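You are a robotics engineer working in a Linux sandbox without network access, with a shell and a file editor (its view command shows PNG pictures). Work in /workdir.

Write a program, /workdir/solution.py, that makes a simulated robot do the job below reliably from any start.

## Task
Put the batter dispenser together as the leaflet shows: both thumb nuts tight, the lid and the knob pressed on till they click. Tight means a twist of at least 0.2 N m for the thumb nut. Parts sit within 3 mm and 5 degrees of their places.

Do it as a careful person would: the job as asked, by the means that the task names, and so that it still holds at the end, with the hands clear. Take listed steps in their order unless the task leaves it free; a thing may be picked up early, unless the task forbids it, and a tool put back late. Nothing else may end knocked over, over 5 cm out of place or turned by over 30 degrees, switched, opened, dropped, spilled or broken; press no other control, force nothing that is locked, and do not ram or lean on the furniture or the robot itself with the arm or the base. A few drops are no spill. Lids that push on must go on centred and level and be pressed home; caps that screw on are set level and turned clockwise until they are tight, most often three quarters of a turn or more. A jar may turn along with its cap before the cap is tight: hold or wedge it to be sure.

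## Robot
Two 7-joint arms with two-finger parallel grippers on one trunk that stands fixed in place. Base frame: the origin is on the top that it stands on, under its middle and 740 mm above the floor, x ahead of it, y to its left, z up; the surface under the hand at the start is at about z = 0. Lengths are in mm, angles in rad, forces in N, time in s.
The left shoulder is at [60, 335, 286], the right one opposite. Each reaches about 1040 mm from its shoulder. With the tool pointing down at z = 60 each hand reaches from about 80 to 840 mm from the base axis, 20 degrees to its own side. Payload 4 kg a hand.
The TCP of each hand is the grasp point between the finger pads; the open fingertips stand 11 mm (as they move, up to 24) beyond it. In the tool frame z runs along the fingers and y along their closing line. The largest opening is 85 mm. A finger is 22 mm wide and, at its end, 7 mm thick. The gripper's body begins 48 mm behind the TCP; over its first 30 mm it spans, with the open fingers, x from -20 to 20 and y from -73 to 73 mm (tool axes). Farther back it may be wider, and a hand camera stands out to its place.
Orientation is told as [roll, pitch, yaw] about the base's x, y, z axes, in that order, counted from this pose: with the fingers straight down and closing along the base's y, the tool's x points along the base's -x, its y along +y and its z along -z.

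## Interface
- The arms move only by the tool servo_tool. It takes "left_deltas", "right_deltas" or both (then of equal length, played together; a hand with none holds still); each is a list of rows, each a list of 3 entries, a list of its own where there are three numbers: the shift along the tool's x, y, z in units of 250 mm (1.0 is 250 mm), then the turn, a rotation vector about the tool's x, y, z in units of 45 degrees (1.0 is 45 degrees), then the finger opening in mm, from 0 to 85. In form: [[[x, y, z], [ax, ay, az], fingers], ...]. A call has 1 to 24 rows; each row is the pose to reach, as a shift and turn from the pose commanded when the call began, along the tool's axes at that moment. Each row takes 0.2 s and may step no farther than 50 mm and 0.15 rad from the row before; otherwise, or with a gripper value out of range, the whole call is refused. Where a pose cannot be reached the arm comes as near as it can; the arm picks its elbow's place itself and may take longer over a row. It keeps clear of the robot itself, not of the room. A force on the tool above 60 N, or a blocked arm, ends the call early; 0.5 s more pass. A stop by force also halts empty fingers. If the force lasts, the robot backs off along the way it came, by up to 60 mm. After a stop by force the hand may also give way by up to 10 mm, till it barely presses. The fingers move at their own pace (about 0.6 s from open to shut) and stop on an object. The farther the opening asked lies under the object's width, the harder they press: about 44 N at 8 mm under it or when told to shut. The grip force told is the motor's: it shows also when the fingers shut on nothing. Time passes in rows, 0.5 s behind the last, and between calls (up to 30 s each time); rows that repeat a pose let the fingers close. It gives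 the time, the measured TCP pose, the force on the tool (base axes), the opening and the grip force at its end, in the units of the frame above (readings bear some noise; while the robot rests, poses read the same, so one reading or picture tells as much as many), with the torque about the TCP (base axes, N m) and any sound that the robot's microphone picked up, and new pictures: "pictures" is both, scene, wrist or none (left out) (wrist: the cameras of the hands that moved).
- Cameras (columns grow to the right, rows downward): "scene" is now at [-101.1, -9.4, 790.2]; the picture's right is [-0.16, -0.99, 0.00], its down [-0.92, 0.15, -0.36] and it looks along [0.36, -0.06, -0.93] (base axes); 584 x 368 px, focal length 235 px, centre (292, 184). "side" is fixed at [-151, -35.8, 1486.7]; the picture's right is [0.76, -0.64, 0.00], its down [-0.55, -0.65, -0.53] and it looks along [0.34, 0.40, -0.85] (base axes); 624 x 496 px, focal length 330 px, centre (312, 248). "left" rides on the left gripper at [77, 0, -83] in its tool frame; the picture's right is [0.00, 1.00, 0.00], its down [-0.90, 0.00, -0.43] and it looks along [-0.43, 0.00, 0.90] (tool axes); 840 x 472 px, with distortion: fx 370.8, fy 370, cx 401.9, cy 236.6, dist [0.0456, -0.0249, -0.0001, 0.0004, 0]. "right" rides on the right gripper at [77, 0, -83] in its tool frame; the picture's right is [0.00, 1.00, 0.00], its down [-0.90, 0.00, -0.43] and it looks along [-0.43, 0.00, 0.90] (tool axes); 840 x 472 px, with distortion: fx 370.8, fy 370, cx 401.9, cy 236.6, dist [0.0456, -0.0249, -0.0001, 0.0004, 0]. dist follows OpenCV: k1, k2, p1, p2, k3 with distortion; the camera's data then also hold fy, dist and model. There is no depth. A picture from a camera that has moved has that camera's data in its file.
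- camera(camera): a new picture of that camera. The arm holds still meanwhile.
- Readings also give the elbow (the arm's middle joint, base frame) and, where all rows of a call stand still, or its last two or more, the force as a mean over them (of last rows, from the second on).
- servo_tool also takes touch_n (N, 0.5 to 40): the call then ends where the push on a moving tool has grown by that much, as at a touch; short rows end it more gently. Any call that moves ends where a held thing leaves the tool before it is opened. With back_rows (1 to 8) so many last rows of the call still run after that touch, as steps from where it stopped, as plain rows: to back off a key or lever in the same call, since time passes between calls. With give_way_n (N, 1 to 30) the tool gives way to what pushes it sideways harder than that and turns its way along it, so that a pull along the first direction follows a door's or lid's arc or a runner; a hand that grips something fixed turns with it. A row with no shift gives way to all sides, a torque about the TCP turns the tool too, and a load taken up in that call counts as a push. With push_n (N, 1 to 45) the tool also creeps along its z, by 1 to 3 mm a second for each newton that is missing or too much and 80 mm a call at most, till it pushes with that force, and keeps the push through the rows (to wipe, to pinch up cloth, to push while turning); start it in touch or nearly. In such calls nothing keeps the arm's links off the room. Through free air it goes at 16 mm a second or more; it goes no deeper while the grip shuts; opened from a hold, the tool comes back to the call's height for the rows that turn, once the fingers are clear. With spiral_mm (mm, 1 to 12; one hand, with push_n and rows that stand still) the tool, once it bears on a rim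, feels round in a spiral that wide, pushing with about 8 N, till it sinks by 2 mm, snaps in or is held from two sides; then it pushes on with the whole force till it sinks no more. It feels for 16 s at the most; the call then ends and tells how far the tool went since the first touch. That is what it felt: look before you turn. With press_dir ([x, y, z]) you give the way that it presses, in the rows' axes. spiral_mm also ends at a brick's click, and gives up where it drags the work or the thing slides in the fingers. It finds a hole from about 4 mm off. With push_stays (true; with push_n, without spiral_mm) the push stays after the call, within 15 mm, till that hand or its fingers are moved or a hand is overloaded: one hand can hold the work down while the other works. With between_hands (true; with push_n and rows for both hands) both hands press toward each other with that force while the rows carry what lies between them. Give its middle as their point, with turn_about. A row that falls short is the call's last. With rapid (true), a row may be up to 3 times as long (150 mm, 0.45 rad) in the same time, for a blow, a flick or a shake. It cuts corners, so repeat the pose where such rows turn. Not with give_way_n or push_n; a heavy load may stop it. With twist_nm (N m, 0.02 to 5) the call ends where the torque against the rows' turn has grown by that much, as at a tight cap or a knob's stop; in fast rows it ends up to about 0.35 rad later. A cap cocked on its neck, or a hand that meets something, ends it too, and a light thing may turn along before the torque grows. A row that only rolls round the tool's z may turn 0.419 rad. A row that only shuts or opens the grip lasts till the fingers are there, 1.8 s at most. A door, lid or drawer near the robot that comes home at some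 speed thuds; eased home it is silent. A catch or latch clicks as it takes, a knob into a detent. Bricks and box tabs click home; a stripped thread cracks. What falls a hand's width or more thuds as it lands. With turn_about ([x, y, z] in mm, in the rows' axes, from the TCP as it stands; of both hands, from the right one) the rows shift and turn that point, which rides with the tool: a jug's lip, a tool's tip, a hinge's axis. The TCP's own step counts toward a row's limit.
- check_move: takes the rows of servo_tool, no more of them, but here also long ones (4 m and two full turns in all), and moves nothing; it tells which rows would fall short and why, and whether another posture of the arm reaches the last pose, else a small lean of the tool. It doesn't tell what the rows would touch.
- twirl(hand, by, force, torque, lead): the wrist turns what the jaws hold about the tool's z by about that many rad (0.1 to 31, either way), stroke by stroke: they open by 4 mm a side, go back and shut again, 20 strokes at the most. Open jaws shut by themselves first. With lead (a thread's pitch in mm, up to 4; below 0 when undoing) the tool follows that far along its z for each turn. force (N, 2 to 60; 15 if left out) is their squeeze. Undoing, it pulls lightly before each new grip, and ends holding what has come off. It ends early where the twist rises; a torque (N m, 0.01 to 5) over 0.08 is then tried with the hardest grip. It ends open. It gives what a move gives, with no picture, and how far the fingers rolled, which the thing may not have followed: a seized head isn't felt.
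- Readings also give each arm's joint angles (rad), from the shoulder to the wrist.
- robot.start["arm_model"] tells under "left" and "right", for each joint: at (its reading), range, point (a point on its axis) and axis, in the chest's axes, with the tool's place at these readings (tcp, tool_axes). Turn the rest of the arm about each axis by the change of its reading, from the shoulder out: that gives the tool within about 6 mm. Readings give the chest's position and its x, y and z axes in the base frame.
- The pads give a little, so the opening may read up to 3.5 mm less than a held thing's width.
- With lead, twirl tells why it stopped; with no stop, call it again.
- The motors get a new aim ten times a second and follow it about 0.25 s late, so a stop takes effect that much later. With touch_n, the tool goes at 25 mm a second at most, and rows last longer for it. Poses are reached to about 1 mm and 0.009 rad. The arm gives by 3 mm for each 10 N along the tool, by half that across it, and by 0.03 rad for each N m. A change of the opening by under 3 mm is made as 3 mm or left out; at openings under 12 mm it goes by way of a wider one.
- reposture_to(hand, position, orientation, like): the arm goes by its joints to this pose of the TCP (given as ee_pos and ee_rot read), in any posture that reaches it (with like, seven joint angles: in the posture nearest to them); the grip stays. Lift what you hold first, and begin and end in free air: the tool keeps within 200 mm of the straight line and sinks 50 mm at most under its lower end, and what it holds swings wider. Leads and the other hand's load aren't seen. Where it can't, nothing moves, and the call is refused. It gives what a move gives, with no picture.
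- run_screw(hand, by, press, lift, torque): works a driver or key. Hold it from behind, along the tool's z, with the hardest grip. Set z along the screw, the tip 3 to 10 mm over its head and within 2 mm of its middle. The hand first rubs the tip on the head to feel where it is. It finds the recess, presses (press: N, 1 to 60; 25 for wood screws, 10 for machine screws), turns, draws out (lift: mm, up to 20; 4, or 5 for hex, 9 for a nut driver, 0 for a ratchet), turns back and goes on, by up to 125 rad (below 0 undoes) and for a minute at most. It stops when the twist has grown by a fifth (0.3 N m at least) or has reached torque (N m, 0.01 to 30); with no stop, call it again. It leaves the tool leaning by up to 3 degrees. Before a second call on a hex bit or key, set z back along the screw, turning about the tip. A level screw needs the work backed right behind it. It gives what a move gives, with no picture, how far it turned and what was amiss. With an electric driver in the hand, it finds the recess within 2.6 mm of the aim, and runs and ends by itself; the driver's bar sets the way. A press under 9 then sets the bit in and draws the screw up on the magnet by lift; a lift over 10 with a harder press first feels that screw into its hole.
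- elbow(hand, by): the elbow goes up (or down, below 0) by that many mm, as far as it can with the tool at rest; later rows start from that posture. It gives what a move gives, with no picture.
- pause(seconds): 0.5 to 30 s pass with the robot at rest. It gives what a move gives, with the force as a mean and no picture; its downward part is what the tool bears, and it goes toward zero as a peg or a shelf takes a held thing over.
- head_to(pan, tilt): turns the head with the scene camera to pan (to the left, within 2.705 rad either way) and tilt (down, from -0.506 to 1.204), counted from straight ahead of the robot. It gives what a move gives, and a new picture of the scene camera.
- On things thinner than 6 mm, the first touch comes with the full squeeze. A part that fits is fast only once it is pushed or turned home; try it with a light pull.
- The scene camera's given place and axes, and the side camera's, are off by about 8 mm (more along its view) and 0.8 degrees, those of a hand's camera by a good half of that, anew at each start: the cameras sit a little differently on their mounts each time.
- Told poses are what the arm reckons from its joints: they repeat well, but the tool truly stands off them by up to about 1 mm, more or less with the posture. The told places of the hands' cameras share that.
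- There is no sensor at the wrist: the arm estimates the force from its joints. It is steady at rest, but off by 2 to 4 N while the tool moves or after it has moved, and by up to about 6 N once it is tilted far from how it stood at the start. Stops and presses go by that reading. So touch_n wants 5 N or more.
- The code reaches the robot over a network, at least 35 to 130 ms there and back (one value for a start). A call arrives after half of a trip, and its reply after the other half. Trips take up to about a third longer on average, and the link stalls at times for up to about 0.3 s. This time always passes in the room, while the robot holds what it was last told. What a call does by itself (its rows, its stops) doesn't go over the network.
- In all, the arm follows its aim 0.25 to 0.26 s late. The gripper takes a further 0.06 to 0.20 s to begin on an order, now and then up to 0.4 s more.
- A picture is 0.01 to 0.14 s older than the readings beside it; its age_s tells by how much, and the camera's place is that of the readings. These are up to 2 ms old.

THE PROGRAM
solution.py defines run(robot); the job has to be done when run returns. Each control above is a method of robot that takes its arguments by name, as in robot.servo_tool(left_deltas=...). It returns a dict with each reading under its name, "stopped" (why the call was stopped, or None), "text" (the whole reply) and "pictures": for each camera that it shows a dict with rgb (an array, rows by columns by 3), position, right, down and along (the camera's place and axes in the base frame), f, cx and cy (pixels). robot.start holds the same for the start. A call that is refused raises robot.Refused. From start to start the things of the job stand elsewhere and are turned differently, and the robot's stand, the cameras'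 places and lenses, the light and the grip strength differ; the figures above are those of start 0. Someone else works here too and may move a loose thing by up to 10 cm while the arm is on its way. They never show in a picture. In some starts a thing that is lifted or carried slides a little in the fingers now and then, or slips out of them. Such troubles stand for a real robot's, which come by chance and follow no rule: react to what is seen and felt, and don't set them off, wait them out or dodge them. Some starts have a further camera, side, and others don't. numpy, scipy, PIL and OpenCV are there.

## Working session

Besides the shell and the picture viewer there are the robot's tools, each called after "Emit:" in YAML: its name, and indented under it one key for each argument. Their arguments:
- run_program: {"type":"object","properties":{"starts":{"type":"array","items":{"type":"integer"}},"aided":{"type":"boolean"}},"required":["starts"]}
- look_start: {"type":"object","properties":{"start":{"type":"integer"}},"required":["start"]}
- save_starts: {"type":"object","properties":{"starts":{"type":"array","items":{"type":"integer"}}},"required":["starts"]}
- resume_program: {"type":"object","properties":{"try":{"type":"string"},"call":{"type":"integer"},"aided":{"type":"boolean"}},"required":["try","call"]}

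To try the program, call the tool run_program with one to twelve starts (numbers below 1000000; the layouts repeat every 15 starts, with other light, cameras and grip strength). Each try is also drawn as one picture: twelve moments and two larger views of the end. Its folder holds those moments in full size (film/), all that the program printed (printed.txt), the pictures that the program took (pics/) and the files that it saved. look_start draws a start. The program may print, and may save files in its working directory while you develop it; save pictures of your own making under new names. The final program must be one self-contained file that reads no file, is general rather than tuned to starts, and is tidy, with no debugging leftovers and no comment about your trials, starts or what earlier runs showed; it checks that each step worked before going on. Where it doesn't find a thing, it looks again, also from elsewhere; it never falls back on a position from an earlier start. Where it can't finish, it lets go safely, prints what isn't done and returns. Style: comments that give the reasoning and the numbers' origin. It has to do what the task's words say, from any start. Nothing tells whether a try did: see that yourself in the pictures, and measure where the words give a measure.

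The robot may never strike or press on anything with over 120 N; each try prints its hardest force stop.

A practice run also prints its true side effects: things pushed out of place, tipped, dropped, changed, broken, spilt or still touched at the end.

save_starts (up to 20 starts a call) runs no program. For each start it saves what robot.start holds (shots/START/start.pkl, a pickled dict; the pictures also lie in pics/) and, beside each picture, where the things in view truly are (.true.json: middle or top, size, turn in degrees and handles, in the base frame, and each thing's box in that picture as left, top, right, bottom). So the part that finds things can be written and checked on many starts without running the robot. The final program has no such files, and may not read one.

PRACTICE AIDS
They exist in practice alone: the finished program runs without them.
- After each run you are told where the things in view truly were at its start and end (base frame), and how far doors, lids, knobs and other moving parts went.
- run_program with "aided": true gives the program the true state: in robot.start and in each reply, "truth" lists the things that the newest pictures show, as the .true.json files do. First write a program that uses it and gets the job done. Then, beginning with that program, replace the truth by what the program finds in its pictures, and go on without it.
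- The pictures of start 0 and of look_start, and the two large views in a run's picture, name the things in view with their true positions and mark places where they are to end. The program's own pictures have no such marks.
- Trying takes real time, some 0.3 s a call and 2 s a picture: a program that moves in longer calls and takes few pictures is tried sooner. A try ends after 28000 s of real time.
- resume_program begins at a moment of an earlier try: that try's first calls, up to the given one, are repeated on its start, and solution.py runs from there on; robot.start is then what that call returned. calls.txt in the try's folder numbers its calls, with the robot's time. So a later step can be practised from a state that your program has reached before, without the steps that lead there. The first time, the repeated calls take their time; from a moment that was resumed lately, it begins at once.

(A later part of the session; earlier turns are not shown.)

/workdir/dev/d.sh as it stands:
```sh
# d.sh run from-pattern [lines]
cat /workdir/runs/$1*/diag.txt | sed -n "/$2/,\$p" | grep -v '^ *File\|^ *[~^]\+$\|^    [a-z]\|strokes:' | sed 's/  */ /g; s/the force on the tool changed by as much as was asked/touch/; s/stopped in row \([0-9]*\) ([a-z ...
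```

Emit:
run_program:
  starts: [111,112,113,114,115,116]
  aided: true

```text
start 111: the program ran to its end; ended at 1511 s after 582 calls; force stops 0; side effects: bd rod on the floor; bd spring on the floor; picture: runs/048_start111/film.png
truly, at the start (base frame, mm): dispenser stand middle [330.0, 166.0, 48.0], turned 44.0 degrees; drip tray middle [493.0, 307.0, 9.0], turned 67.0 degrees; drip grid middle [718.0, 361.0, 14.0], turned 40.0 degrees; bridge plate middle [370.0, 432.0, 18.0], turned 47.0 degrees; nozzle middle [-36.0, -106.0, 30.0], turned -10.0 degrees; seal ring middle [544.0, 151.0, 4.0], turned 104.0 degrees; hopper middle [118.0, 156.0, 50.0], turned 64.0 degrees; strainer middle [49.0, -198.0, 14.0], turned 74.0 degrees; valve rod middle [286.0, -92.0, 72.0], turned 39.0 degrees; spring middle [357.0, 8.0, 16.0], turned 1.0 degrees; thumb nut middle [440.0, 108.0, 9.0], turned -3.0 degrees; thumb nut middle [511.0, 467.0, 9.0], turned 142.0 degrees; hopper lid middle [169.0, -46.0, 17.0], turned -44.0 degrees; lift knob middle [614.0, 353.0, 14.0], turned -45.0 degrees; leaflet middle [251.0, 529.0, 133.0], turned 45.0 degrees; wooden rest middle [370.0, 432.0, 7.0], turned 47.0 degrees
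truly, at the end (base frame, mm): dispenser stand middle [330.0, 166.0, 48.0], turned 44.0 degrees; drip tray middle [330.0, 166.0, 25.0], turned 44.0 degrees; drip grid middle [329.0, 166.0, 34.0], turned 44.0 degrees; bridge plate middle [331.0, 166.0, 82.0], turned 44.0 degrees; nozzle middle [330.0, 168.0, 101.0], turned 161.0 degrees; seal ring middle [330.0, 159.0, 103.0], turned 38.0 degrees; hopper middle [438.0, 104.0, 40.0], turned -7.0 degrees; strainer middle [441.0, 88.0, 49.0], turned -169.0 degrees; valve rod middle [549.0, 445.0, -732.0], turned -97.0 degrees; spring middle [591.0, -534.0, -733.0], turned 129.0 degrees; thumb nut middle [389.0, 223.0, 95.0], turned -9.0 degrees; thumb nut middle [271.0, 109.0, 95.0], turned 61.0 degrees; hopper lid middle [169.0, -46.0, 17.0], turned -44.0 degrees; lift knob middle [614.0, 353.0, 14.0], turned -45.0 degrees; wooden rest middle [370.0, 432.0, 7.0], turned 47.0 degrees; leaflet middle [251.0, 529.0, 133.0], turned 45.0 degrees
spring: the spring has just been moved; trying again
spring: the spring isn't where it was; trying again
spring: no grip reaches the spring; trying again
spring: no grip reaches the spring; trying again
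spring: no grip reaches the spring; trying again
spring: no grip reaches the spring; trying again
spring: no grip reaches the spring; trying again
FAILED after 10 Trouble('no grip reaches the spring')
real 958 cpu 125 MB 711

start 112: the program ran to its end; ended at 1313 s after 529 calls; force stops 0; side effects: none; picture: runs/048_start112/film.png
truly, at the start (base frame, mm): dispenser stand middle [459.0, 143.0, 48.0], turned 119.0 degrees; drip tray middle [559.0, 257.0, 9.0], turned -48.0 degrees; drip grid middle [723.0, 418.0, 14.0], turned -140.0 degrees; bridge plate middle [545.0, 460.0, 18.0], turned 44.0 degrees; nozzle middle [243.0, -132.0, 30.0], turned 143.0 degrees; seal ring middle [659.0, 165.0, 4.0], turned 45.0 degrees; hopper middle [236.0, 52.0, 50.0], turned 79.0 degrees; strainer middle [158.0, -250.0, 14.0], turned 171.0 degrees; valve rod middle [414.0, -36.0, 72.0], turned 30.0 degrees; spring middle [169.0, -93.0, 16.0], turned 88.0 degrees; thumb nut middle [329.0, 252.0, 9.0], turned 38.0 degrees; thumb nut middle [716.0, 239.0, 9.0], turned -81.0 degrees; hopper lid middle [143.0, 161.0, 17.0], turned 164.0 degrees; lift knob middle [850.0, 358.0, 14.0], turned -5.0 degrees; leaflet middle [349.0, 525.0, 133.0], turned 39.0 degrees; wooden rest middle [545.0, 460.0, 7.0], turned 44.0 degrees
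truly, at the end (base frame, mm): dispenser stand middle [458.0, 144.0, 48.0], turned 119.0 degrees; drip tray middle [459.0, 144.0, 25.0], turned -61.0 degrees; drip grid middle [458.0, 145.0, 34.0], turned 119.0 degrees; bridge plate middle [459.0, 143.0, 82.0], turned -62.0 degrees; nozzle middle [461.0, 142.0, 90.0], turned -174.0 degrees; seal ring middle [460.0, 142.0, 100.0], turned 6.0 degrees; hopper middle [461.0, 142.0, 154.0], turned 106.0 degrees; strainer middle [461.0, 142.0, 168.0], turned 168.0 degrees; valve rod middle [461.0, 142.0, 178.0], turned 43.0 degrees; spring middle [461.0, 142.0, 203.0], turned 131.0 degrees; thumb nut middle [498.0, 72.0, 95.0], turned -57.0 degrees; thumb nut middle [419.0, 215.0, 95.0], turned -105.0 degrees; hopper lid middle [461.0, 142.0, 213.0], turned 85.0 degrees; lift knob middle [461.0, 142.0, 252.0], turned -68.0 degrees; leaflet middle [349.0, 525.0, 133.0], turned 39.0 degrees
grid: the grid has just been moved; trying again
grid: the grid isn't where it was; trying again
ALL DONE
real 836 cpu 75 MB 415

start 113: the program ran to its end; ended at 1225 s after 498 calls; force stops 0; side effects: none; picture: runs/048_start113/film.png
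truly, at the start (base frame, mm): dispenser stand middle [386.0, 203.0, 48.0], turned 55.0 degrees; drip tray middle [588.0, 269.0, 9.0], turned -29.0 degrees; drip grid middle [717.0, 467.0, 14.0], turned -131.0 degrees; bridge plate middle [519.0, 496.0, 18.0], turned 70.0 degrees; nozzle middle [93.0, 215.0, 30.0], turned -87.0 degrees; seal ring middle [524.0, 157.0, 4.0], turned -12.0 degrees; hopper middle [206.0, 298.0, 50.0], turned -45.0 degrees; strainer middle [85.0, -98.0, 14.0], turned 89.0 degrees; valve rod middle [334.0, -35.0, 72.0], turned 43.0 degrees; spring middle [228.0, 92.0, 16.0], turned 148.0 degrees; thumb nut middle [562.0, 374.0, 9.0], turned -62.0 degrees; thumb nut middle [304.0, 53.0, 9.0], turned 55.0 degrees; hopper lid middle [158.0, 33.0, 17.0], turned 143.0 degrees; lift knob middle [736.0, 329.0, 14.0], turned 180.0 degrees; drying block middle [302.0, -65.0, 15.0], turned 43.0 degrees; leaflet middle [335.0, 591.0, 133.0], turned 50.0 degrees
truly, at the end (base frame, mm): dispenser stand middle [386.0, 203.0, 48.0], turned 55.0 degrees; drip tray middle [386.0, 203.0, 25.0], turned 55.0 degrees; drip grid middle [387.0, 202.0, 34.0], turned -125.0 degrees; bridge plate middle [386.0, 203.0, 82.0], turned 56.0 degrees; nozzle middle [386.0, 202.0, 90.0], turned -46.0 degrees; seal ring middle [386.0, 202.0, 100.0], turned -16.0 degrees; hopper middle [385.0, 202.0, 154.0], turned -59.0 degrees; strainer middle [385.0, 202.0, 168.0], turned -171.0 degrees; valve rod middle [385.0, 202.0, 178.0], turned 70.0 degrees; spring middle [385.0, 202.0, 203.0], turned 68.0 degrees; thumb nut middle [433.0, 271.0, 95.0], turned -90.0 degrees; thumb nut middle [339.0, 136.0, 95.0], turned 149.0 degrees; hopper lid middle [385.0, 202.0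, 213.0], turned 91.0 degrees; lift knob middle [385.0, 202.0, 252.0], turned 100.0 degrees; leaflet middle [335.0, 591.0, 133.0], turned 50.0 degrees
ALL DONE
real 785 cpu 69 MB 386

start 114: the program ran to its end; ended at 1243 s after 531 calls; force stops 0; side effects: none; picture: runs/048_start114/film.png
truly, at the start (base frame, mm): dispenser stand middle [382.0, 182.0, 48.0], turned 45.0 degrees; drip tray middle [593.0, 206.0, 9.0], turned 37.0 degrees; drip grid middle [832.0, 361.0, 14.0], turned 24.0 degrees; bridge plate middle [525.0, 403.0, 18.0], turned 31.0 degrees; nozzle middle [260.0, 5.0, 30.0], turned 143.0 degrees; seal ring middle [707.0, 242.0, 4.0], turned 13.0 degrees; hopper middle [191.0, 98.0, 50.0], turned -71.0 degrees; strainer middle [55.0, -176.0, 14.0], turned -162.0 degrees; valve rod middle [386.0, -36.0, 72.0], turned 32.0 degrees; spring middle [498.0, 32.0, 16.0], turned 25.0 degrees; thumb nut middle [512.0, 86.0, 9.0], turned 25.0 degrees; thumb nut middle [485.0, -27.0, 9.0], turned -61.0 degrees; hopper lid middle [139.0, -46.0, 17.0], turned -43.0 degrees; lift knob middle [751.0, 503.0, 14.0], turned -65.0 degrees; leaflet middle [389.0, 570.0, 133.0], turned 52.0 degrees; drying block middle [348.0, -60.0, 15.0], turned 32.0 degrees
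truly, at the end (base frame, mm): dispenser stand middle [382.0, 182.0, 48.0], turned 45.0 degrees; drip tray middle [381.0, 181.0, 25.0], turned 45.0 degrees; drip grid middle [380.0, 182.0, 34.0], turned 45.0 degrees; bridge plate middle [382.0, 182.0, 82.0], turned 45.0 degrees; nozzle middle [382.0, 182.0, 90.0], turned 173.0 degrees; seal ring middle [382.0, 183.0, 100.0], turned 16.0 degrees; hopper middle [381.0, 182.0, 154.0], turned -32.0 degrees; strainer middle [381.0, 183.0, 168.0], turned 3.0 degrees; valve rod middle [382.0, 182.0, 178.0], turned 46.0 degrees; spring middle [381.0, 183.0, 203.0], turned 26.0 degrees; thumb nut middle [439.0, 240.0, 95.0], turned 37.0 degrees; thumb nut middle [324.0, 124.0, 95.0], turned -64.0 degrees; hopper lid middle [381.0, 182.0, 213.0], turned -38.0 degrees; lift knob middle [382.0, 182.0, 252.0], turned -93.0 degrees; leaflet middle [389.0, 570.0, 133.0], turned 52.0 degrees
grid: the grid isn't where it was; trying again
ALL DONE
real 855 cpu 78 MB 622

start 115: the program ran to its end; ended at 1133 s after 494 calls; force stops 0; side effects: none; picture: runs/048_start115/film.png
truly, at the start (base frame, mm): dispenser stand middle [375.0, -231.0, 48.0], turned 88.0 degrees; drip tray middle [536.0, -187.0, 9.0], turned 138.0 degrees; drip grid middle [476.0, -31.0, 14.0], turned -80.0 degrees; bridge plate middle [332.0, 56.0, 18.0], turned 81.0 degrees; nozzle middle [491.0, -374.0, 30.0], turned 72.0 degrees; seal ring middle [547.0, 150.0, 4.0], turned -142.0 degrees; hopper middle [315.0, -461.0, 50.0], turned 108.0 degrees; strainer middle [457.0, -540.0, 14.0], turned 80.0 degrees; valve rod middle [577.0, -388.0, 72.0], turned 95.0 degrees; spring middle [468.0, -680.0, 16.0], turned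 -86.0 degrees; thumb nut middle [616.0, -29.0, 9.0], turned -106.0 degrees; thumb nut middle [446.0, 92.0, 9.0], turned -157.0 degrees; hopper lid middle [246.0, -594.0, 17.0], turned 15.0 degrees; lift knob middle [389.0, -81.0, 14.0], turned 85.0 degrees; wooden rest middle [332.0, 56.0, 7.0], turned 81.0 degrees; drying block middle [581.0, -433.0, 15.0], turned 95.0 degrees
truly, at the end (base frame, mm): dispenser stand middle [375.0, -231.0, 48.0], turned 88.0 degrees; drip tray middle [376.0, -231.0, 25.0], turned -92.0 degrees; drip grid middle [376.0, -229.0, 34.0], turned -93.0 degrees; bridge plate middle [375.0, -230.0, 82.0], turned 87.0 degrees; nozzle middle [376.0, -231.0, 90.0], turned 55.0 degrees; seal ring middle [375.0, -232.0, 100.0], turned -154.0 degrees; hopper middle [376.0, -232.0, 154.0], turned 147.0 degrees; strainer middle [376.0, -231.0, 168.0], turned 123.0 degrees; valve rod middle [375.0, -231.0, 178.0], turned 116.0 degrees; spring middle [376.0, -232.0, 203.0], turned -29.0 degrees; thumb nut middle [372.0, -313.0, 95.0], turned -161.0 degrees; thumb nut middle [379.0, -149.0, 95.0], turned 165.0 degrees; hopper lid middle [376.0, -232.0, 213.0], turned 40.0 degrees; lift knob middle [375.0, -231.0, 252.0], turned 38.0 degrees
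ALL DONE
real 738 cpu 62 MB 321

start 116: the program ran to its end; ended at 1259 s after 524 calls; force stops 0; side effects: none; picture: runs/048_start116/film.png
truly, at the start (base frame, mm): dispenser stand middle [389.0, 177.0, 48.0], turned 45.0 degrees; drip tray middle [549.0, 304.0, 9.0], turned 55.0 degrees; drip grid middle [701.0, 404.0, 14.0], turned -11.0 degrees; bridge plate middle [528.0, 429.0, 18.0], turned 57.0 degrees; nozzle middle [486.0, 88.0, 30.0], turned 86.0 degrees; seal ring middle [758.0, 322.0, 4.0], turned 43.0 degrees; hopper middle [163.0, 76.0, 50.0], turned -148.0 degrees; strainer middle [43.0, -125.0, 14.0], turned -51.0 degrees; valve rod middle [256.0, 17.0, 72.0], turned 80.0 degrees; spring middle [110.0, -215.0, 16.0], turned 120.0 degrees; thumb nut middle [427.0, 343.0, 9.0], turned 48.0 degrees; thumb nut middle [627.0, 267.0, 9.0], turned 153.0 degrees; hopper lid middle [219.0, 290.0, 17.0], turned 159.0 degrees; lift knob middle [669.0, 179.0, 14.0], turned 6.0 degrees; leaflet middle [403.0, 551.0, 133.0], turned 49.0 degrees; wooden rest middle [528.0, 429.0, 7.0], turned 57.0 degrees
truly, at the end (base frame, mm): dispenser stand middle [389.0, 177.0, 48.0], turned 45.0 degrees; drip tray middle [389.0, 177.0, 25.0], turned 45.0 degrees; drip grid middle [389.0, 177.0, 34.0], turned 45.0 degrees; bridge plate middle [390.0, 177.0, 82.0], turned 45.0 degrees; nozzle middle [390.0, 177.0, 90.0], turned 86.0 degrees; seal ring middle [390.0, 178.0, 100.0], turned 24.0 degrees; hopper middle [390.0, 177.0, 154.0], turned -160.0 degrees; strainer middle [390.0, 177.0, 168.0], turned -52.0 degrees; thumb nut middle [447.0, 235.0, 95.0], turned -49.0 degrees; thumb nut middle [331.0, 119.0, 95.0], turned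 92.0 degrees; hopper lid middle [390.0, 177.0, 213.0], turned -167.0 degrees; lift knob middle [390.0, 177.0, 252.0], turned -4.0 degrees; leaflet middle [403.0, 551.0, 133.0], turned 49.0 degrees
ALL DONE
real 849 cpu 75 MB 639
```

```bash
cd /workdir; sh dev/d.sh 048_start111 "== step 10" 400 | grep -v "find \|identify" | head -30 | cut -c1-170
```

```text
== step 10 spring call 404 t 1090 real 690
 [407] NOTE heard: thud | z 103.7 F [0.4, -1.1, 0.9] gap 30.9
 [407] confirm spring x2 sup 0.66/0.68 moved [0.9 0.7 0.5] [0 0 0] at [357.5 7.3 0.5] err [-40.5 387.3 635.5] truetilt 160
 [408] NOTE heard: thud | z 87.8 F [8.6, -16.6, 20.2] gap 30.4
 [408] take spring x1 sup 0.24 moved [1.6 0.1 -0.6] [0 0 0] at [359.2 7.4 -0.1] err [-231.8 541.4 748.9] truetilt 90
 [408] take raised Trouble: the spring has just been moved
== step 10 spring call 410 t 1100 real 705
 [413] confirm spring x2 sup 0.27/0.33 moved [-4.3 6.8 0.4] [0 0 0] at [353.2 14.1 0.9] err [-237.8 548.1 749.9] truetilt 90
 [413] take raised Trouble: the spring isn't where it was
== step 10 spring call 415 t 1106 real 715
 [417] NOTE heard: thud, thud | z 370.5 F [0.0, -1.2, -0.4] gap 39.3
== step 10 spring call 518 t 1360 real 877
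== step 10 spring call 532 t 1391 real 894
== step 10 spring call 543 t 1419 real 909
== step 10 spring call 558 t 1454 real 930
== step 10 spring call 571 t 1485 real 945
Traceback (most recent call last):
<run_path>.Trouble: no grip reaches the spring
```

View /workdir/runs/048_start111/film.png

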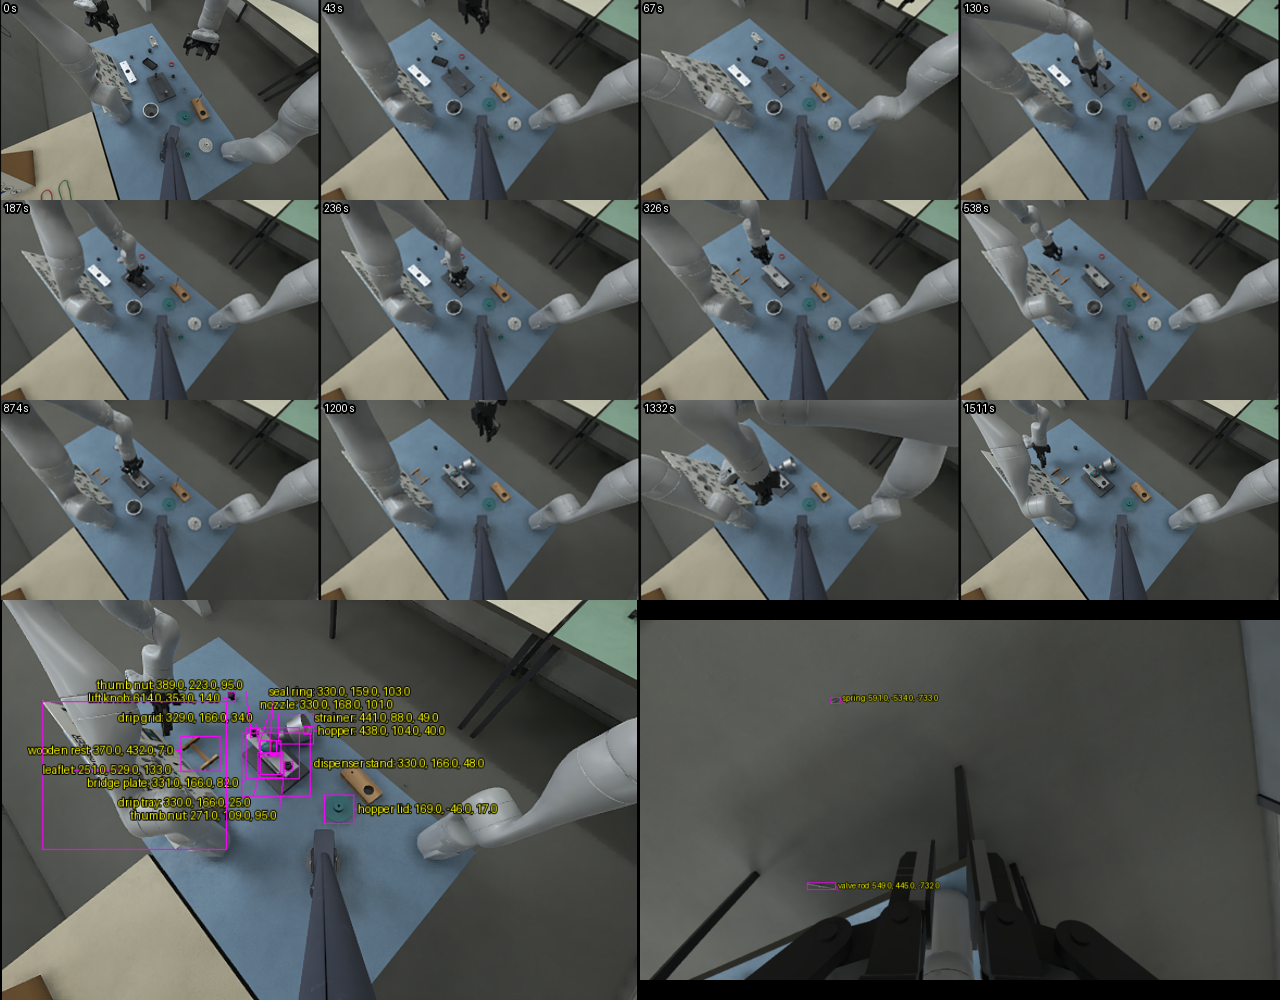

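```bash
cd /workdir; ls; ls runs | tail -12; wc -l src/*; sed -n '400,415p' runs/048_start111/trace.txt | cut -c1-330
```

```text
dev
pics
runs
shots
solution.py
src
start0
047_start105
047_start106
047_start107
047_start108
047_start109
047_start110
048_start111
048_start112
048_start113
048_start114
048_start115
048_start116
   103 src/00_head.py
   160 src/10_solids.py
    70 src/15_shapes.py
   166 src/20_arm.py
   143 src/30_view.py
   198 src/35_fit.py
   235 src/40_find.py
   213 src/45_plan.py
   194 src/50_bench.py
   279 src/55_hands.py
   345 src/60_job.py
    14 src/70_run.py
  2120 total
400 servo_tool l set_in 1082.8 [331.3, 164.9, 242.1] [-0.002, -0.005, 2.611] [0.571, 0.105, 0.03, 1.972, -0.002, 1.07, -0.012] [1.1, 1.4, 7.3] 6.7
401 servo_tool l set_in 1084.3 [331.3, 164.8, 242.1] [-0.004, -0.005, 2.611] [0.572, 0.105, 0.028, 1.972, 0.0, 1.07, -0.012] [1.0, 0.2, 2.0] 16.0
402 servo_tool l set_in 1086.3 [330.7, 165.0, 294.6] [-0.004, -0.003, 2.611] [0.569, 0.049, 0.024, 1.852, 0.002, 1.244, -0.014] [1.0, -0.4, -0.5] 16.0
403 servo_tool l check_seated 1087.8 [310.3, 229.0, 303.9] [0.005, -0.002, 2.611] [0.478, -0.075, 0.098, 1.943, 0.002, 1.276, 0.148] [2.4, -0.9, 0.3] 16.0
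404 servo_tool l check_seated 1089.5 [264.8, 151.6, 304.7] [0.0, -0.002, 2.613] [0.609, -0.066, -0.094, 1.93, -0.007, 1.278, -0.171] [2.0, 0.2, -0.4] 16.0
405 servo_tool l take 1091.1 [264.9, 151.7, 304.7] [0.002, -0.002, 2.613] [0.609, -0.066, -0.093, 1.932, -0.009, 1.278, -0.169] [2.1, 0.3, -0.4] 30.0
406 servo_tool l take 1094.1 [402.9, 24.1, 102.9] [-0.002, -0.002, 2.354] [0.646, 0.604, -0.122, 1.751, 0.099, 0.794, -0.03] [1.4, -0.4, -1.1] 30.9
407 servo_tool l take 1095.9 [338.9, -39.5, 103.7] [-0.002, 0.003, 2.355] [0.857, 0.604, -0.098, 1.744, 0.082, 0.794, -0.208] [0.4, -1.1, 0.9] 30.9
408 servo_tool l take 1097.3 [364.5, -4.4, 87.8] [-0.019, 0.017, 2.34] [0.782, 0.607, -0.089, 1.812, 0.108, 0.712, -0.134] [8.6, -16.6, 20.2] 30.4
409 servo_tool l recover 1099.0 [364.7, -4.3, 87.3] [-0.018, 0.017, 2.337] [0.778, 0.607, -0.091, 1.812, 0.108, 0.709, -0.131] [1.4, -1.6, -0.1] 38.4
410 servo_tool l recover 1100.0 [359.3, 5.8, 84.1] [-0.007, 0.002, 2.351] [0.761, 0.604, -0.098, 1.836, 0.094, 0.705, -0.122] [4.5, -4.3, 1.8] 38.9
411 servo_tool l take 1101.3 [360.2, 6.0, 85.4] [-0.007, 0.002, 2.349] [0.759, 0.602, -0.098, 1.833, 0.096, 0.71, -0.119] [3.7, -3.4, 3.3] 30.9
412 servo_tool l take 1102.6 [401.8, 27.1, 101.3] [0.007, 0.002, 2.365] [0.642, 0.599, -0.112, 1.766, 0.08, 0.778, -0.016] [1.1, -1.5, -0.5] 30.0
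413 servo_tool l take 1104.3 [339.6, -38.3, 103.3] [-0.002, -0.004, 2.356] [0.848, 0.609, -0.106, 1.738, 0.086, 0.801, -0.211] [2.3, -0.8, 0.3] 30.0
414 servo_tool l recover 1105.4 [339.7, -38.2, 103.2] [0.0, -0.002, 2.356] [0.846, 0.607, -0.108, 1.74, 0.086, 0.801, -0.209] [2.0, -0.8, 0.7] 38.9
415 servo_tool l recover 1106.4 [339.5, -38.7, 113.3] [0.0, -0.002, 2.356] [0.845, 0.592, -0.11, 1.728, 0.082, 0.829, -0.208] [1.2, -0.8, -1.1] 38.9
```

```bash
cd /workdir; cat src/00_head* src/10_solids* src/15_shapes* src/20_arm*
```

```text
from contextlib import suppress
from copy import copy
from functools import lru_cache
from itertools import product
from typing import NamedTuple

import cv2
import numpy as np
from scipy.spatial.transform import Rotation

UP = np.array([0.0, 0.0, 1.0])


# ---------------------------------------------------------------- poses

def wrap(angle, period=2 * np.pi):
    """The angle brought into half a period either side of zero."""
    return (angle + period / 2) % period - period / 2


def turn(rotvec):
    return Rotation.from_rotvec(rotvec).as_matrix()


def rotvec_of(matrix):
    return Rotation.from_matrix(matrix).as_rotvec()


def about_y(angle):
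    c, s = np.cos(angle), np.sin(angle)
    return np.array([[c, 0, s], [0, 1, 0], [-s, 0, c]])


def about_z(angle):
    c, s = np.cos(angle), np.sin(angle)
    return np.array([[c, -s, 0], [s, c, 0], [0, 0, 1]])


def unit(vectors):
    return vectors / (np.linalg.norm(vectors, axis=-1, keepdims=True) + 1e-12)


def heading(vector):
    return float(np.arctan2(vector[1], vector[0]))


def level(angle):
    """The level unit vector with this heading."""
    return np.array([np.cos(angle), np.sin(angle), 0.0])


def apart(a, b):
    """The distance of two poses as seen from above."""
    return float(np.hypot(*(a.p - b.p)[:2]))


class Pose:
    """A place p and axes R (as columns) in some frame."""

    def __init__(self, p=(0, 0, 0), R=np.eye(3)):
        self.p, self.R = np.array(p, float), np.array(R, float)

    def __mul__(self, other):
        return Pose(self.R @ other.p + self.p, self.R @ other.R)

    def inverse(self):
        return Pose(-self.R.T @ self.p, self.R.T)

    def outer(self, points):
        return np.asarray(points) @ self.R.T + self.p

    def inner(self, points):
        return (np.asarray(points) - self.p) @ self.R

    def shifted(self, shift):
        return Pose(self.p + shift, self.R)

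    def raised(self, height):
        return self.shifted(UP * height)

    def turned(self, rotvec, about=None):
        about = self.p if about is None else about
        return Pose(turn(rotvec) @ (self.p - about) + about, turn(rotvec) @ self.R)

    @property
    def yaw(self):
        """Heading of the x axis, read off y so that it also holds for a tool that leans."""
        return heading(self.R[:, 1]) - np.pi / 2

    @property
    def tilt(self):
        return float(np.arccos(np.clip(self.R[2, 2], -1, 1)))


def at(x=0.0, y=0.0, z=0.0, yaw=0.0):
    return Pose((x, y, z), about_z(yaw))


def toward(start, end):
    """The pose at start whose z axis points at end."""
    axis = unit(np.subtract(end, start))
    across = np.cross(UP, axis)
    return Pose(start, turn(unit(across) * np.arccos(axis[2])))


# ---------------------------------------------------------------- shapes

def box_distance(*excess):
    """Signed distance from a box, given how far a point lies beyond each pair of faces."""
    outside = np.sqrt(sum(np.maximum(e, 0) ** 2 for e in excess))
    return outside + np.minimum(np.maximum.reduce(excess), 0)


def grid_of(*axes):
    """All combinations of the values, one to a row."""
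    return np.stack(np.meshgrid(*axes, indexing="ij"), -1).reshape(-1, len(axes))


def line_samples(a, b, spacing):
    """Points along a line, each with the line's direction."""
    count = max(1, int(np.linalg.norm(b - a) / spacing))
    shares = (np.arange(count)[:, None] + 0.5) / count
    return np.hstack([a + shares * (b - a), np.tile(unit(b - a), (count, 1))])


def circle_samples(radius, z, spacing):
    angle = np.linspace(0, 2 * np.pi, max(12, int(2 * np.pi * radius / spacing)), endpoint=False)
    c, s, zero = np.cos(angle), np.sin(angle), np.zeros_like(angle)
    return np.c_[radius * c, radius * s, z + zero, -s, c, zero]


class Round:
    """A cylinder or cone along z. radius and bore are one number or a (bottom, top) pair."""

    def __init__(self, radius, z0, z1, bore=0.0, place=Pose()):
        self.radius, self.bore = np.broadcast_to(radius, 2), np.broadcast_to(bore, 2)
        self.z, self.place = (z0, z1), place

    def distance(self, points):
        x, y, z = np.moveaxis(points, -1, 0)
        rho = np.hypot(x, y)
        radial = rho - np.interp(z, self.z, self.radius)
        if self.bore.any():
            radial = np.maximum(radial, np.interp(z, self.z, self.bore) - rho)
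        return box_distance(radial, np.maximum(self.z[0] - z, z - self.z[1]))

    def edges(self, eye, spacing):
        found = [circle_samples(r, z, spacing)
                 for radii in (self.radius, self.bore) for r, z in zip(radii, self.z) if r > 0]
        # The outline of the mantle lies where the line of sight grazes it.
        slope = (self.radius[1] - self.radius[0]) / (self.z[1] - self.z[0])
        graze = (self.radius[0] + slope * (eye[2] - self.z[0])) / (np.hypot(*eye[:2]) + 1e-6)
        for side in (-1, 1) if abs(graze) < 1 else ():
            out = level(heading(eye) + side * np.arccos(graze))
            ends = [out * r + UP * z for r, z in zip(self.radius, self.z)]
            found.append(line_samples(*ends, spacing))
        return found

    def corners(self):
        return np.vstack([circle_samples(r, z, 8)[:, :3] for r, z in zip(self.radius, self.z)])

    def skin(self, spacing):
        heights = np.linspace(*self.z, int((self.z[1] - self.z[0]) / spacing) + 2)
        return np.vstack([circle_samples(np.interp(z, self.z, self.radius), z, spacing)[:, :3]
                          for z in heights])


class Box:
    """A box about the z axis; with a wall it is a frame, open above and below."""

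    def __init__(self, length, width, z0, z1, wall=0.0, place=Pose()):
        self.half, self.middle = np.array([length, width, z1 - z0]) / 2, UP * (z0 + z1) / 2
        self.wall, self.place = wall, place

    def distance(self, points):
        x, y, z = np.moveaxis(np.abs(points - self.middle) - self.half, -1, 0)
        if self.wall:
            return np.maximum(box_distance(x, y, z), -np.maximum(x, y) - self.wall)
        return box_distance(x, y, z)

    def edges(self, eye, spacing):
        top, foot = np.split(self.corners(), 2)
        loops = [top, foot]
        if self.wall:
            loops.append(top - np.sign(top) * (self.wall, self.wall, 0))
        found = [line_samples(loop[i - 1], loop[i], spacing) for loop in loops for i in range(4)]
        return found + [line_samples(a, b, spacing) for a, b in zip(foot, top)]

    def corners(self):
        signs = [(x, y, z) for z in (1, -1) for x, y in ((1, 1), (-1, 1), (-1, -1), (1, -1))]
        return self.middle + signs * self.half

    def skin(self, spacing):
        signs = grid_of(*[np.linspace(-1, 1, int(2 * half / spacing) + 2) for half in self.half])
        return self.middle + signs[np.abs(signs).max(1) == 1] * self.half


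class Shape:
    """The solids that make up one thing, and holes (radius, place) of which the rim counts."""

    def __init__(self, *solids, holes=()):
        self.solids, self.holes = solids, holes
        self.corners = np.vstack([solid.place.outer(solid.corners()) for solid in solids])
        self.middle = (self.corners.min(0) + self.corners.max(0)) / 2
        self.radius = np.linalg.norm(self.corners - self.middle, axis=1).max()

    def distance(self, points):
        return np.minimum.reduce([s.distance(s.place.inner(points)) for s in self.solids])

    @lru_cache(maxsize=64)
    def skin(self, spacing):
        """Points all over the outside, at most spacing apart."""
        return np.vstack([solid.place.outer(solid.skin(spacing)) for solid in self.solids])

    def edges(self, eye, spacing):
        """Points on the edges seen from eye, hidden or not, and the edges' directions."""
        found = [(s.place, np.vstack(s.edges(s.place.inner(eye), spacing))) for s in self.solids]
        found += [(place, circle_samples(radius, 0, spacing)) for radius, place in self.holes]
        return (np.vstack([place.outer(rows[:, :3]) for place, rows in found]),
                np.vstack([rows[:, 3:] @ place.R.T for place, rows in found]))


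def joined(things):
    """The things as one shape, in the frame of the first."""
    solids = []
    for thing in things:
        for solid in map(copy, thing.shape.solids):
            solid.place = things[0].pose.inverse() * thing.pose * solid.place
            solids.append(solid)
    return Shape(*solids)


class Thing:
    """A shape at a pose."""

    def __init__(self, name, pose=None, shape=None):
        self.name, self.pose, self.shape = name, pose, shape or SHAPES[name]
        self.loose = not shape and name != "leaflet"  # small, and not yet built in

    @property
    def middle(self):
        return self.pose.outer(self.shape.middle)

    @property
    def top(self):
        return self.pose.outer(self.shape.corners)[:, 2].max()

    def distance(self, points):
        return self.shape.distance(self.pose.inner(points))

    def placed(self, pose):
        """A like thing at another pose."""
        twin = copy(self)
        twin.pose = pose
        return twin

    @property
    def bottom(self):
        return self.pose.outer(self.shape.corners)[:, 2].min()

    def nudge(self, step):
        """Shift by the first three numbers and turn about the middle by the last three."""
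        self.pose = self.pose.turned(step[3:], self.middle).shifted(step[:3])


# All sizes are in mm, measured by fitting edges in close pictures and by closing the fingers
# on the parts. Each shape stands as it sits in the dispenser, with z = 0 at its bottom.
STUD_X = 82.0
SHAPES = {
    "stand": Shape(
        Box(208.6, 128, 0, 15.7), Box(118, 65, 15.7, 18.5, wall=2),
        *[Round(radius, z0, z1, place=at(x)) for x in (-STUD_X, STUD_X)
          for radius, z0, z1 in ((8.8, 15.7, 78), (3.2, 78, 94.6))]),
    "tray": Shape(Box(109, 57, 0, 18, wall=2.1), Box(106, 54, 0.5, 4)),
    "grid": Shape(Box(100, 48, 0, 14),
                  *[Box(13.5, 18.5, 14, 28, place=at(x)) for x in (-43, 43)]),
    "bridge": Shape(Box(200, 54, 0, 8),
                    holes=[(16, at(z=8)), (4.2, at(-STUD_X, z=8)), (4.2, at(STUD_X, z=8))]),
    "nut": Shape(Round(12.15, 5.5, 18, bore=4.2), Round(8.1, 0, 5.5, bore=4.2)),
    "nozzle": Shape(Round((6, 15), 0, 18), Round(15, 18, 26), Round(24, 26, 36),
                    Round(14, 36, 54), Round((14, 12.3), 54, 60), holes=[(9.4, at(z=60))]),
    "ring": Shape(Round(21, 0, 8, bore=14.4)),
    "hopper": Shape(Round((43, 44.1), 45.6, 100, bore=39.3),
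                    Round((20, 39.3), 18, 50, bore=(14.8, 35)),
                    Round((21, 43), 18, 45.6, bore=(19, 39)), Round(21, 0, 18, bore=14.8)),
    "strainer": Shape(Round(38.75, 0, 4), Round(9.6, 4, 28), holes=[(6.5, at(z=28))]),
    "rod": Shape(Round(3.5, 0, 140), Round((3.5, 2.2), 140, 144), Round(8, 78, 81.3)),
    "spring": Shape(Round(6.5, 0.3, 31.7)),
    "lid": Shape(Round(38.7, 0, 7.2), Round(45.55, 7.2, 11), Round(15, 11, 33),
                 holes=[(3.95, at(z=33))]),
    "knob": Shape(Round(8.75, 0, 16), Round(13.85, 16, 25), Round((13.85, 11), 25, 28)),
    "block": Shape(Box(140, 60, 0, 30), holes=[(19, at(-35, z=30))]),
    "rest": Shape(Box(120, 14, 0, 14), *[Box(14, 72, 0, 14, place=at(x)) for x in (-50, 50)]),
    "leaflet": Shape(Box(420, 4, 0, 305, place=toward((0, -94, 0), (0, 58, 264))),
                     Box(420, 193, 0, 3)),
}
OBLONG = ("stand", "tray", "grid", "bridge", "block", "rest", "leaflet")  # the rest are round

# The robot's own parts that stand on the table: the head's mast and both arms' columns.
TRUNK = Shape(
    Round(50, 0, 85), Box(175, 70, 85, 120, place=at(-15)),
    Round(18, 0, 700, place=toward((0, 0, 100), (-110, 0, 790))),
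    *[Round(50, 0, 335, place=at(60, y)) for y in (-330, 330)])


def finger_reach(gap):
    """How far the fingertips stand beyond the TCP: 11 mm open, 24 mm shut, on a 57 mm link."""
    return min(24.0, np.sqrt(57.05 ** 2 - (gap / 2 - 5) ** 2) - 32)


@lru_cache(maxsize=None)
def finger_shape(gap):
    """Both fingers with their links, in the tool's frame."""
    tip, solids = finger_reach(gap), []

    def link(side, width, thick, *ends):
        start, end = np.array([(0, side * y, z) for y, z in ends])
        return Box(width, thick, 0, np.linalg.norm(end - start), place=toward(start, end))

    for side in (-1, 1):
        pad, knuckle = gap / 2, (gap / 2 + 24, tip - 52)
        solids += [link(side, 22, 7, (pad + 3.5, tip - 37.5), (pad + 3.5, tip)),
                   link(side, 22, 14, (pad + 7, tip - 50), (pad + 7, tip - 19)),
                   link(side, 27, 15, (knuckle[0] + 4, tip - 56), (pad + 8, tip - 33)),
                   link(side, 39, 12, (13, -77), (pad + 9, tip - 42)),
                   link(side, 27, 16, (56 + gap / 12, -66 - gap / 4), knuckle)]
    return Shape(*solids)


# The rest of the hand up to the wrist, in the tool's frame: palm, flange, camera and fittings.
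HAND_BODY = Shape(
    Box(60, 90, -100, -62), Round(47, -340, -95), Box(55, 46, -120, -70, place=at(82)),
    Box(40, 46, -135, -85, place=at(-55)), Box(45, 95, -185, -140, place=at(62)))


# ---------------------------------------------------------------- one arm

class Trouble(Exception):
    """A step went otherwise than planned; the job looks afresh and tries it again."""


class Stuck(Exception):
    """The job can't go on."""


class Slipped(Trouble):
    """The part is no longer between the fingers."""


FINGERS_DOWN = np.diag([-1.0, 1.0, -1.0])

# Link lengths and the shoulder's place, from robot.start["arm_model"] at zero angles.
UPPER_ARM, FOREARM, HAND = 420.8, 314.3, 309.5
SHOULDER = np.array([60.0, 330.0, 285.8])
# Its joint ranges, less about 0.15 rad so that straight moves have room left. The elbow and the
# wrist stay bent: where they are straight, the force can't be told from the joints.
JOINT_LOW = np.array([-2.9, -2.05, -2.9, 0.3, -2.9, 0.3, -2.85])
JOINT_HIGH = np.array([2.9, 2.05, 2.9, 2.4, 2.9, 1.9, 2.85])


def tool_axes(yaw, lean=0.0):
    """Fingers down with the camera facing along yaw; lean swings them to the camera's side."""
    return about_z(yaw) @ about_y(lean) @ FINGERS_DOWN


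class Arm:
    """One arm: its last readings, its kinematics and its moves."""

    def __init__(self, robot, side):
        self.robot, self.side = robot, side
        self.mirror = 1 if side == "left" else -1
        self.shoulder = SHOULDER * (1, self.mirror, 1)
        self.mount = np.zeros(6)  # how far the camera sits off its told place: shift and turn
        self.load = self.carry = None  # the thing that it holds, and its pose in the tool's frame
        self.clicked = False  # whether a click has been heard since this was last cleared
        self.read(robot.start)
        self.asked = min(85.0, self.gap)

    def read(self, reply):
        told = lambda name: np.array(reply[f"{self.side}_{name}"], float)
        axes = Rotation.from_euler("xyz", told("ee_rot")).as_matrix() @ FINGERS_DOWN
        self.tool = Pose(told("ee_pos"), axes)
        self.joints, self.force = told("joint angles"), told("contact_force")
        self.gap, self.squeeze = float(told("finger_gap")), float(told("grip_force"))
        self.text, self.stopped = reply["text"], reply["stopped"]
        self.clicked |= any(f"heard: {sound}" in self.text for sound in ("snap", "click"))
        if self.load:
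            self.load.pose = self.tool * self.carry
            if "left the tool" in self.text or self.gap < 1 or self.squeeze < 0.6:
                raise Slipped("it left the fingers")
        return reply

    def hold(self, thing):
        """Note that the thing, as it stands now, rides with the tool."""
        self.load, self.carry = thing, self.tool.inverse() * thing.pose

    def tool_for(self, pose):
        """The tool's pose that puts the load at this pose."""
        return pose * self.carry.inverse()

    def station(self, swing, radius, height, lean=0.0):
        """A tool pose round the shoulder, with swing counted toward the arm's own side."""
        way = swing * self.mirror
        return Pose(self.shoulder * (1, 1, 0) + level(way) * radius + UP * height,
                    tool_axes(way + np.pi, lean))

    def posture(self, tool):
        """Joint angles for this tool pose with the elbow straight up, or None if out of reach."""
        wrist = tool.p - HAND * tool.R[:, 2] - self.shoulder
        cosine = (wrist @ wrist - UPPER_ARM ** 2 - FOREARM ** 2) / (2 * UPPER_ARM * FOREARM)
        if abs(cosine) > 1:
            return None
        elbow, swing = np.arccos(cosine), heading(wrist)
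        lift = (np.arctan2(np.hypot(*wrist[:2]), wrist[2])
                - np.arctan2(FOREARM * np.sin(elbow), UPPER_ARM + FOREARM * cosine))
        rest = (about_z(swing) @ about_y(lift + elbow)).T @ tool.R @ about_z(np.pi)
        roll = heading(rest[:, 2])
        rest = about_z(-roll) @ rest
        bend, twist = np.arctan2(rest[0, 2], rest[2, 2]), np.arctan2(rest[1, 0], rest[1, 1])
        m = self.mirror
        joints = np.array([-m * swing, lift, 0, elbow, m * roll, bend, m * twist])
        return joints if ((joints > JOINT_LOW) & (joints < JOINT_HIGH)).all() else None

    def links(self, joints):
        """The elbow, the wrist and the tool's pose at these joint angles."""
        q, m = joints, self.mirror
        axes = about_z(-m * q[0]) @ about_y(q[1])
        elbow = self.shoulder + UPPER_ARM * axes[:, 2]
        axes = axes @ about_z(m * q[2]) @ about_y(q[3])
        wrist = elbow + FOREARM * axes[:, 2]
        axes = axes @ about_z(m * q[4]) @ about_y(q[5]) @ about_z(m * q[6] + np.pi)
        return elbow, wrist, Pose(wrist + HAND * axes[:, 2], axes)

    def swing_to(self, joints, splits=3):
        """Go by the joints, which keeps the elbow up and the wrist off its stops."""
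        tool = self.links(joints)[2]
        angles = Rotation.from_matrix(tool.R @ FINGERS_DOWN).as_euler("xyz")
        try:
            self.read(self.robot.reposture_to(
                hand=self.side, position=tool.p.tolist(), orientation=angles.tolist(),
                like=joints.tolist()))
        except self.robot.Refused as refusal:
            # The tool may not stray far from the straight line, nor sink; halves stray less.
            if not splits:
                raise Trouble(f"the {self.side} arm finds no way: {refusal}")
            for stop in ((self.joints + joints) / 2, joints):
                self.swing_to(stop, splits - 1)
        if np.linalg.norm(self.tool.p - tool.p) > 10:
            raise Trouble(f"the {self.side} arm was stopped on its way")

    def follow(self, stops):
        """Swing from stop to stop; widely in pieces, as each has to keep near its straight line."""
        for start, end in zip([self.joints] + stops, stops):
            for joints in np.linspace(start, end, int(abs(end[0] - start[0]) / 1.2) + 2)[1:]:
                if np.abs(joints - self.joints).max() > 0.03:
                    self.swing_to(joints)

    def play(self, poses, **options):
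        """Run through the poses. Rows count from the measured pose, so errors don't add up."""
        back = self.tool.inverse()
        steps = [back * pose for pose in poses]
        rows = [[(step.p / 250).tolist(), (rotvec_of(step.R) / (np.pi / 4)).tolist(), self.asked]
                for step in steps]
        return self.read(self.robot.servo_tool(**{f"{self.side}_deltas": rows}, **options))

    def line_to(self, tool, step=30.0, rest=0, **options):
        """Go straight, step mm a row, and rest for so many rows. Returns the last reply."""
        while True:
            shift, spin = tool.p - self.tool.p, rotvec_of(tool.R @ self.tool.R.T)
            count = int(max(np.linalg.norm(shift) / step, np.linalg.norm(spin) / 0.12)) + 1
            shares = np.minimum(np.arange(1, count + rest + 1) / count, 1)[:24]
            reply = self.play([self.tool.turned(spin * k).shifted(shift * k) for k in shares],
                              **options)
            if "out of reach" in self.text:
                raise Trouble(f"the {self.side} arm fell short")
            if self.stopped or count + rest <= 24:
                return reply

    def settle_at(self, tool, within=0.25, **options):
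        """Go to the pose and take out the millimetre by which a move misses."""
        for _ in range(4):
            spin = rotvec_of(tool.R @ self.tool.R.T)
            if max(np.linalg.norm(self.tool.p - tool.p), 50 * np.linalg.norm(spin)) < within:
                return
            if self.line_to(tool, **options)["stopped"]:
                raise Trouble(f"the {self.side} arm met something")

    def jaws(self, gap):
        if gap != self.asked:
            self.asked = float(gap)
            self.play([self.tool])

    def view_from(self, tool):
        """Go straight to the pose and take a picture. It is up to 0.14 s older than the readings,
        so the arm rests first."""
        reply = self.line_to(tool, rest=1, pictures="wrist")
        if self.stopped:
            raise Trouble(f"the {self.side} arm met something")
        return View(reply["pictures"][self.side], self)
```

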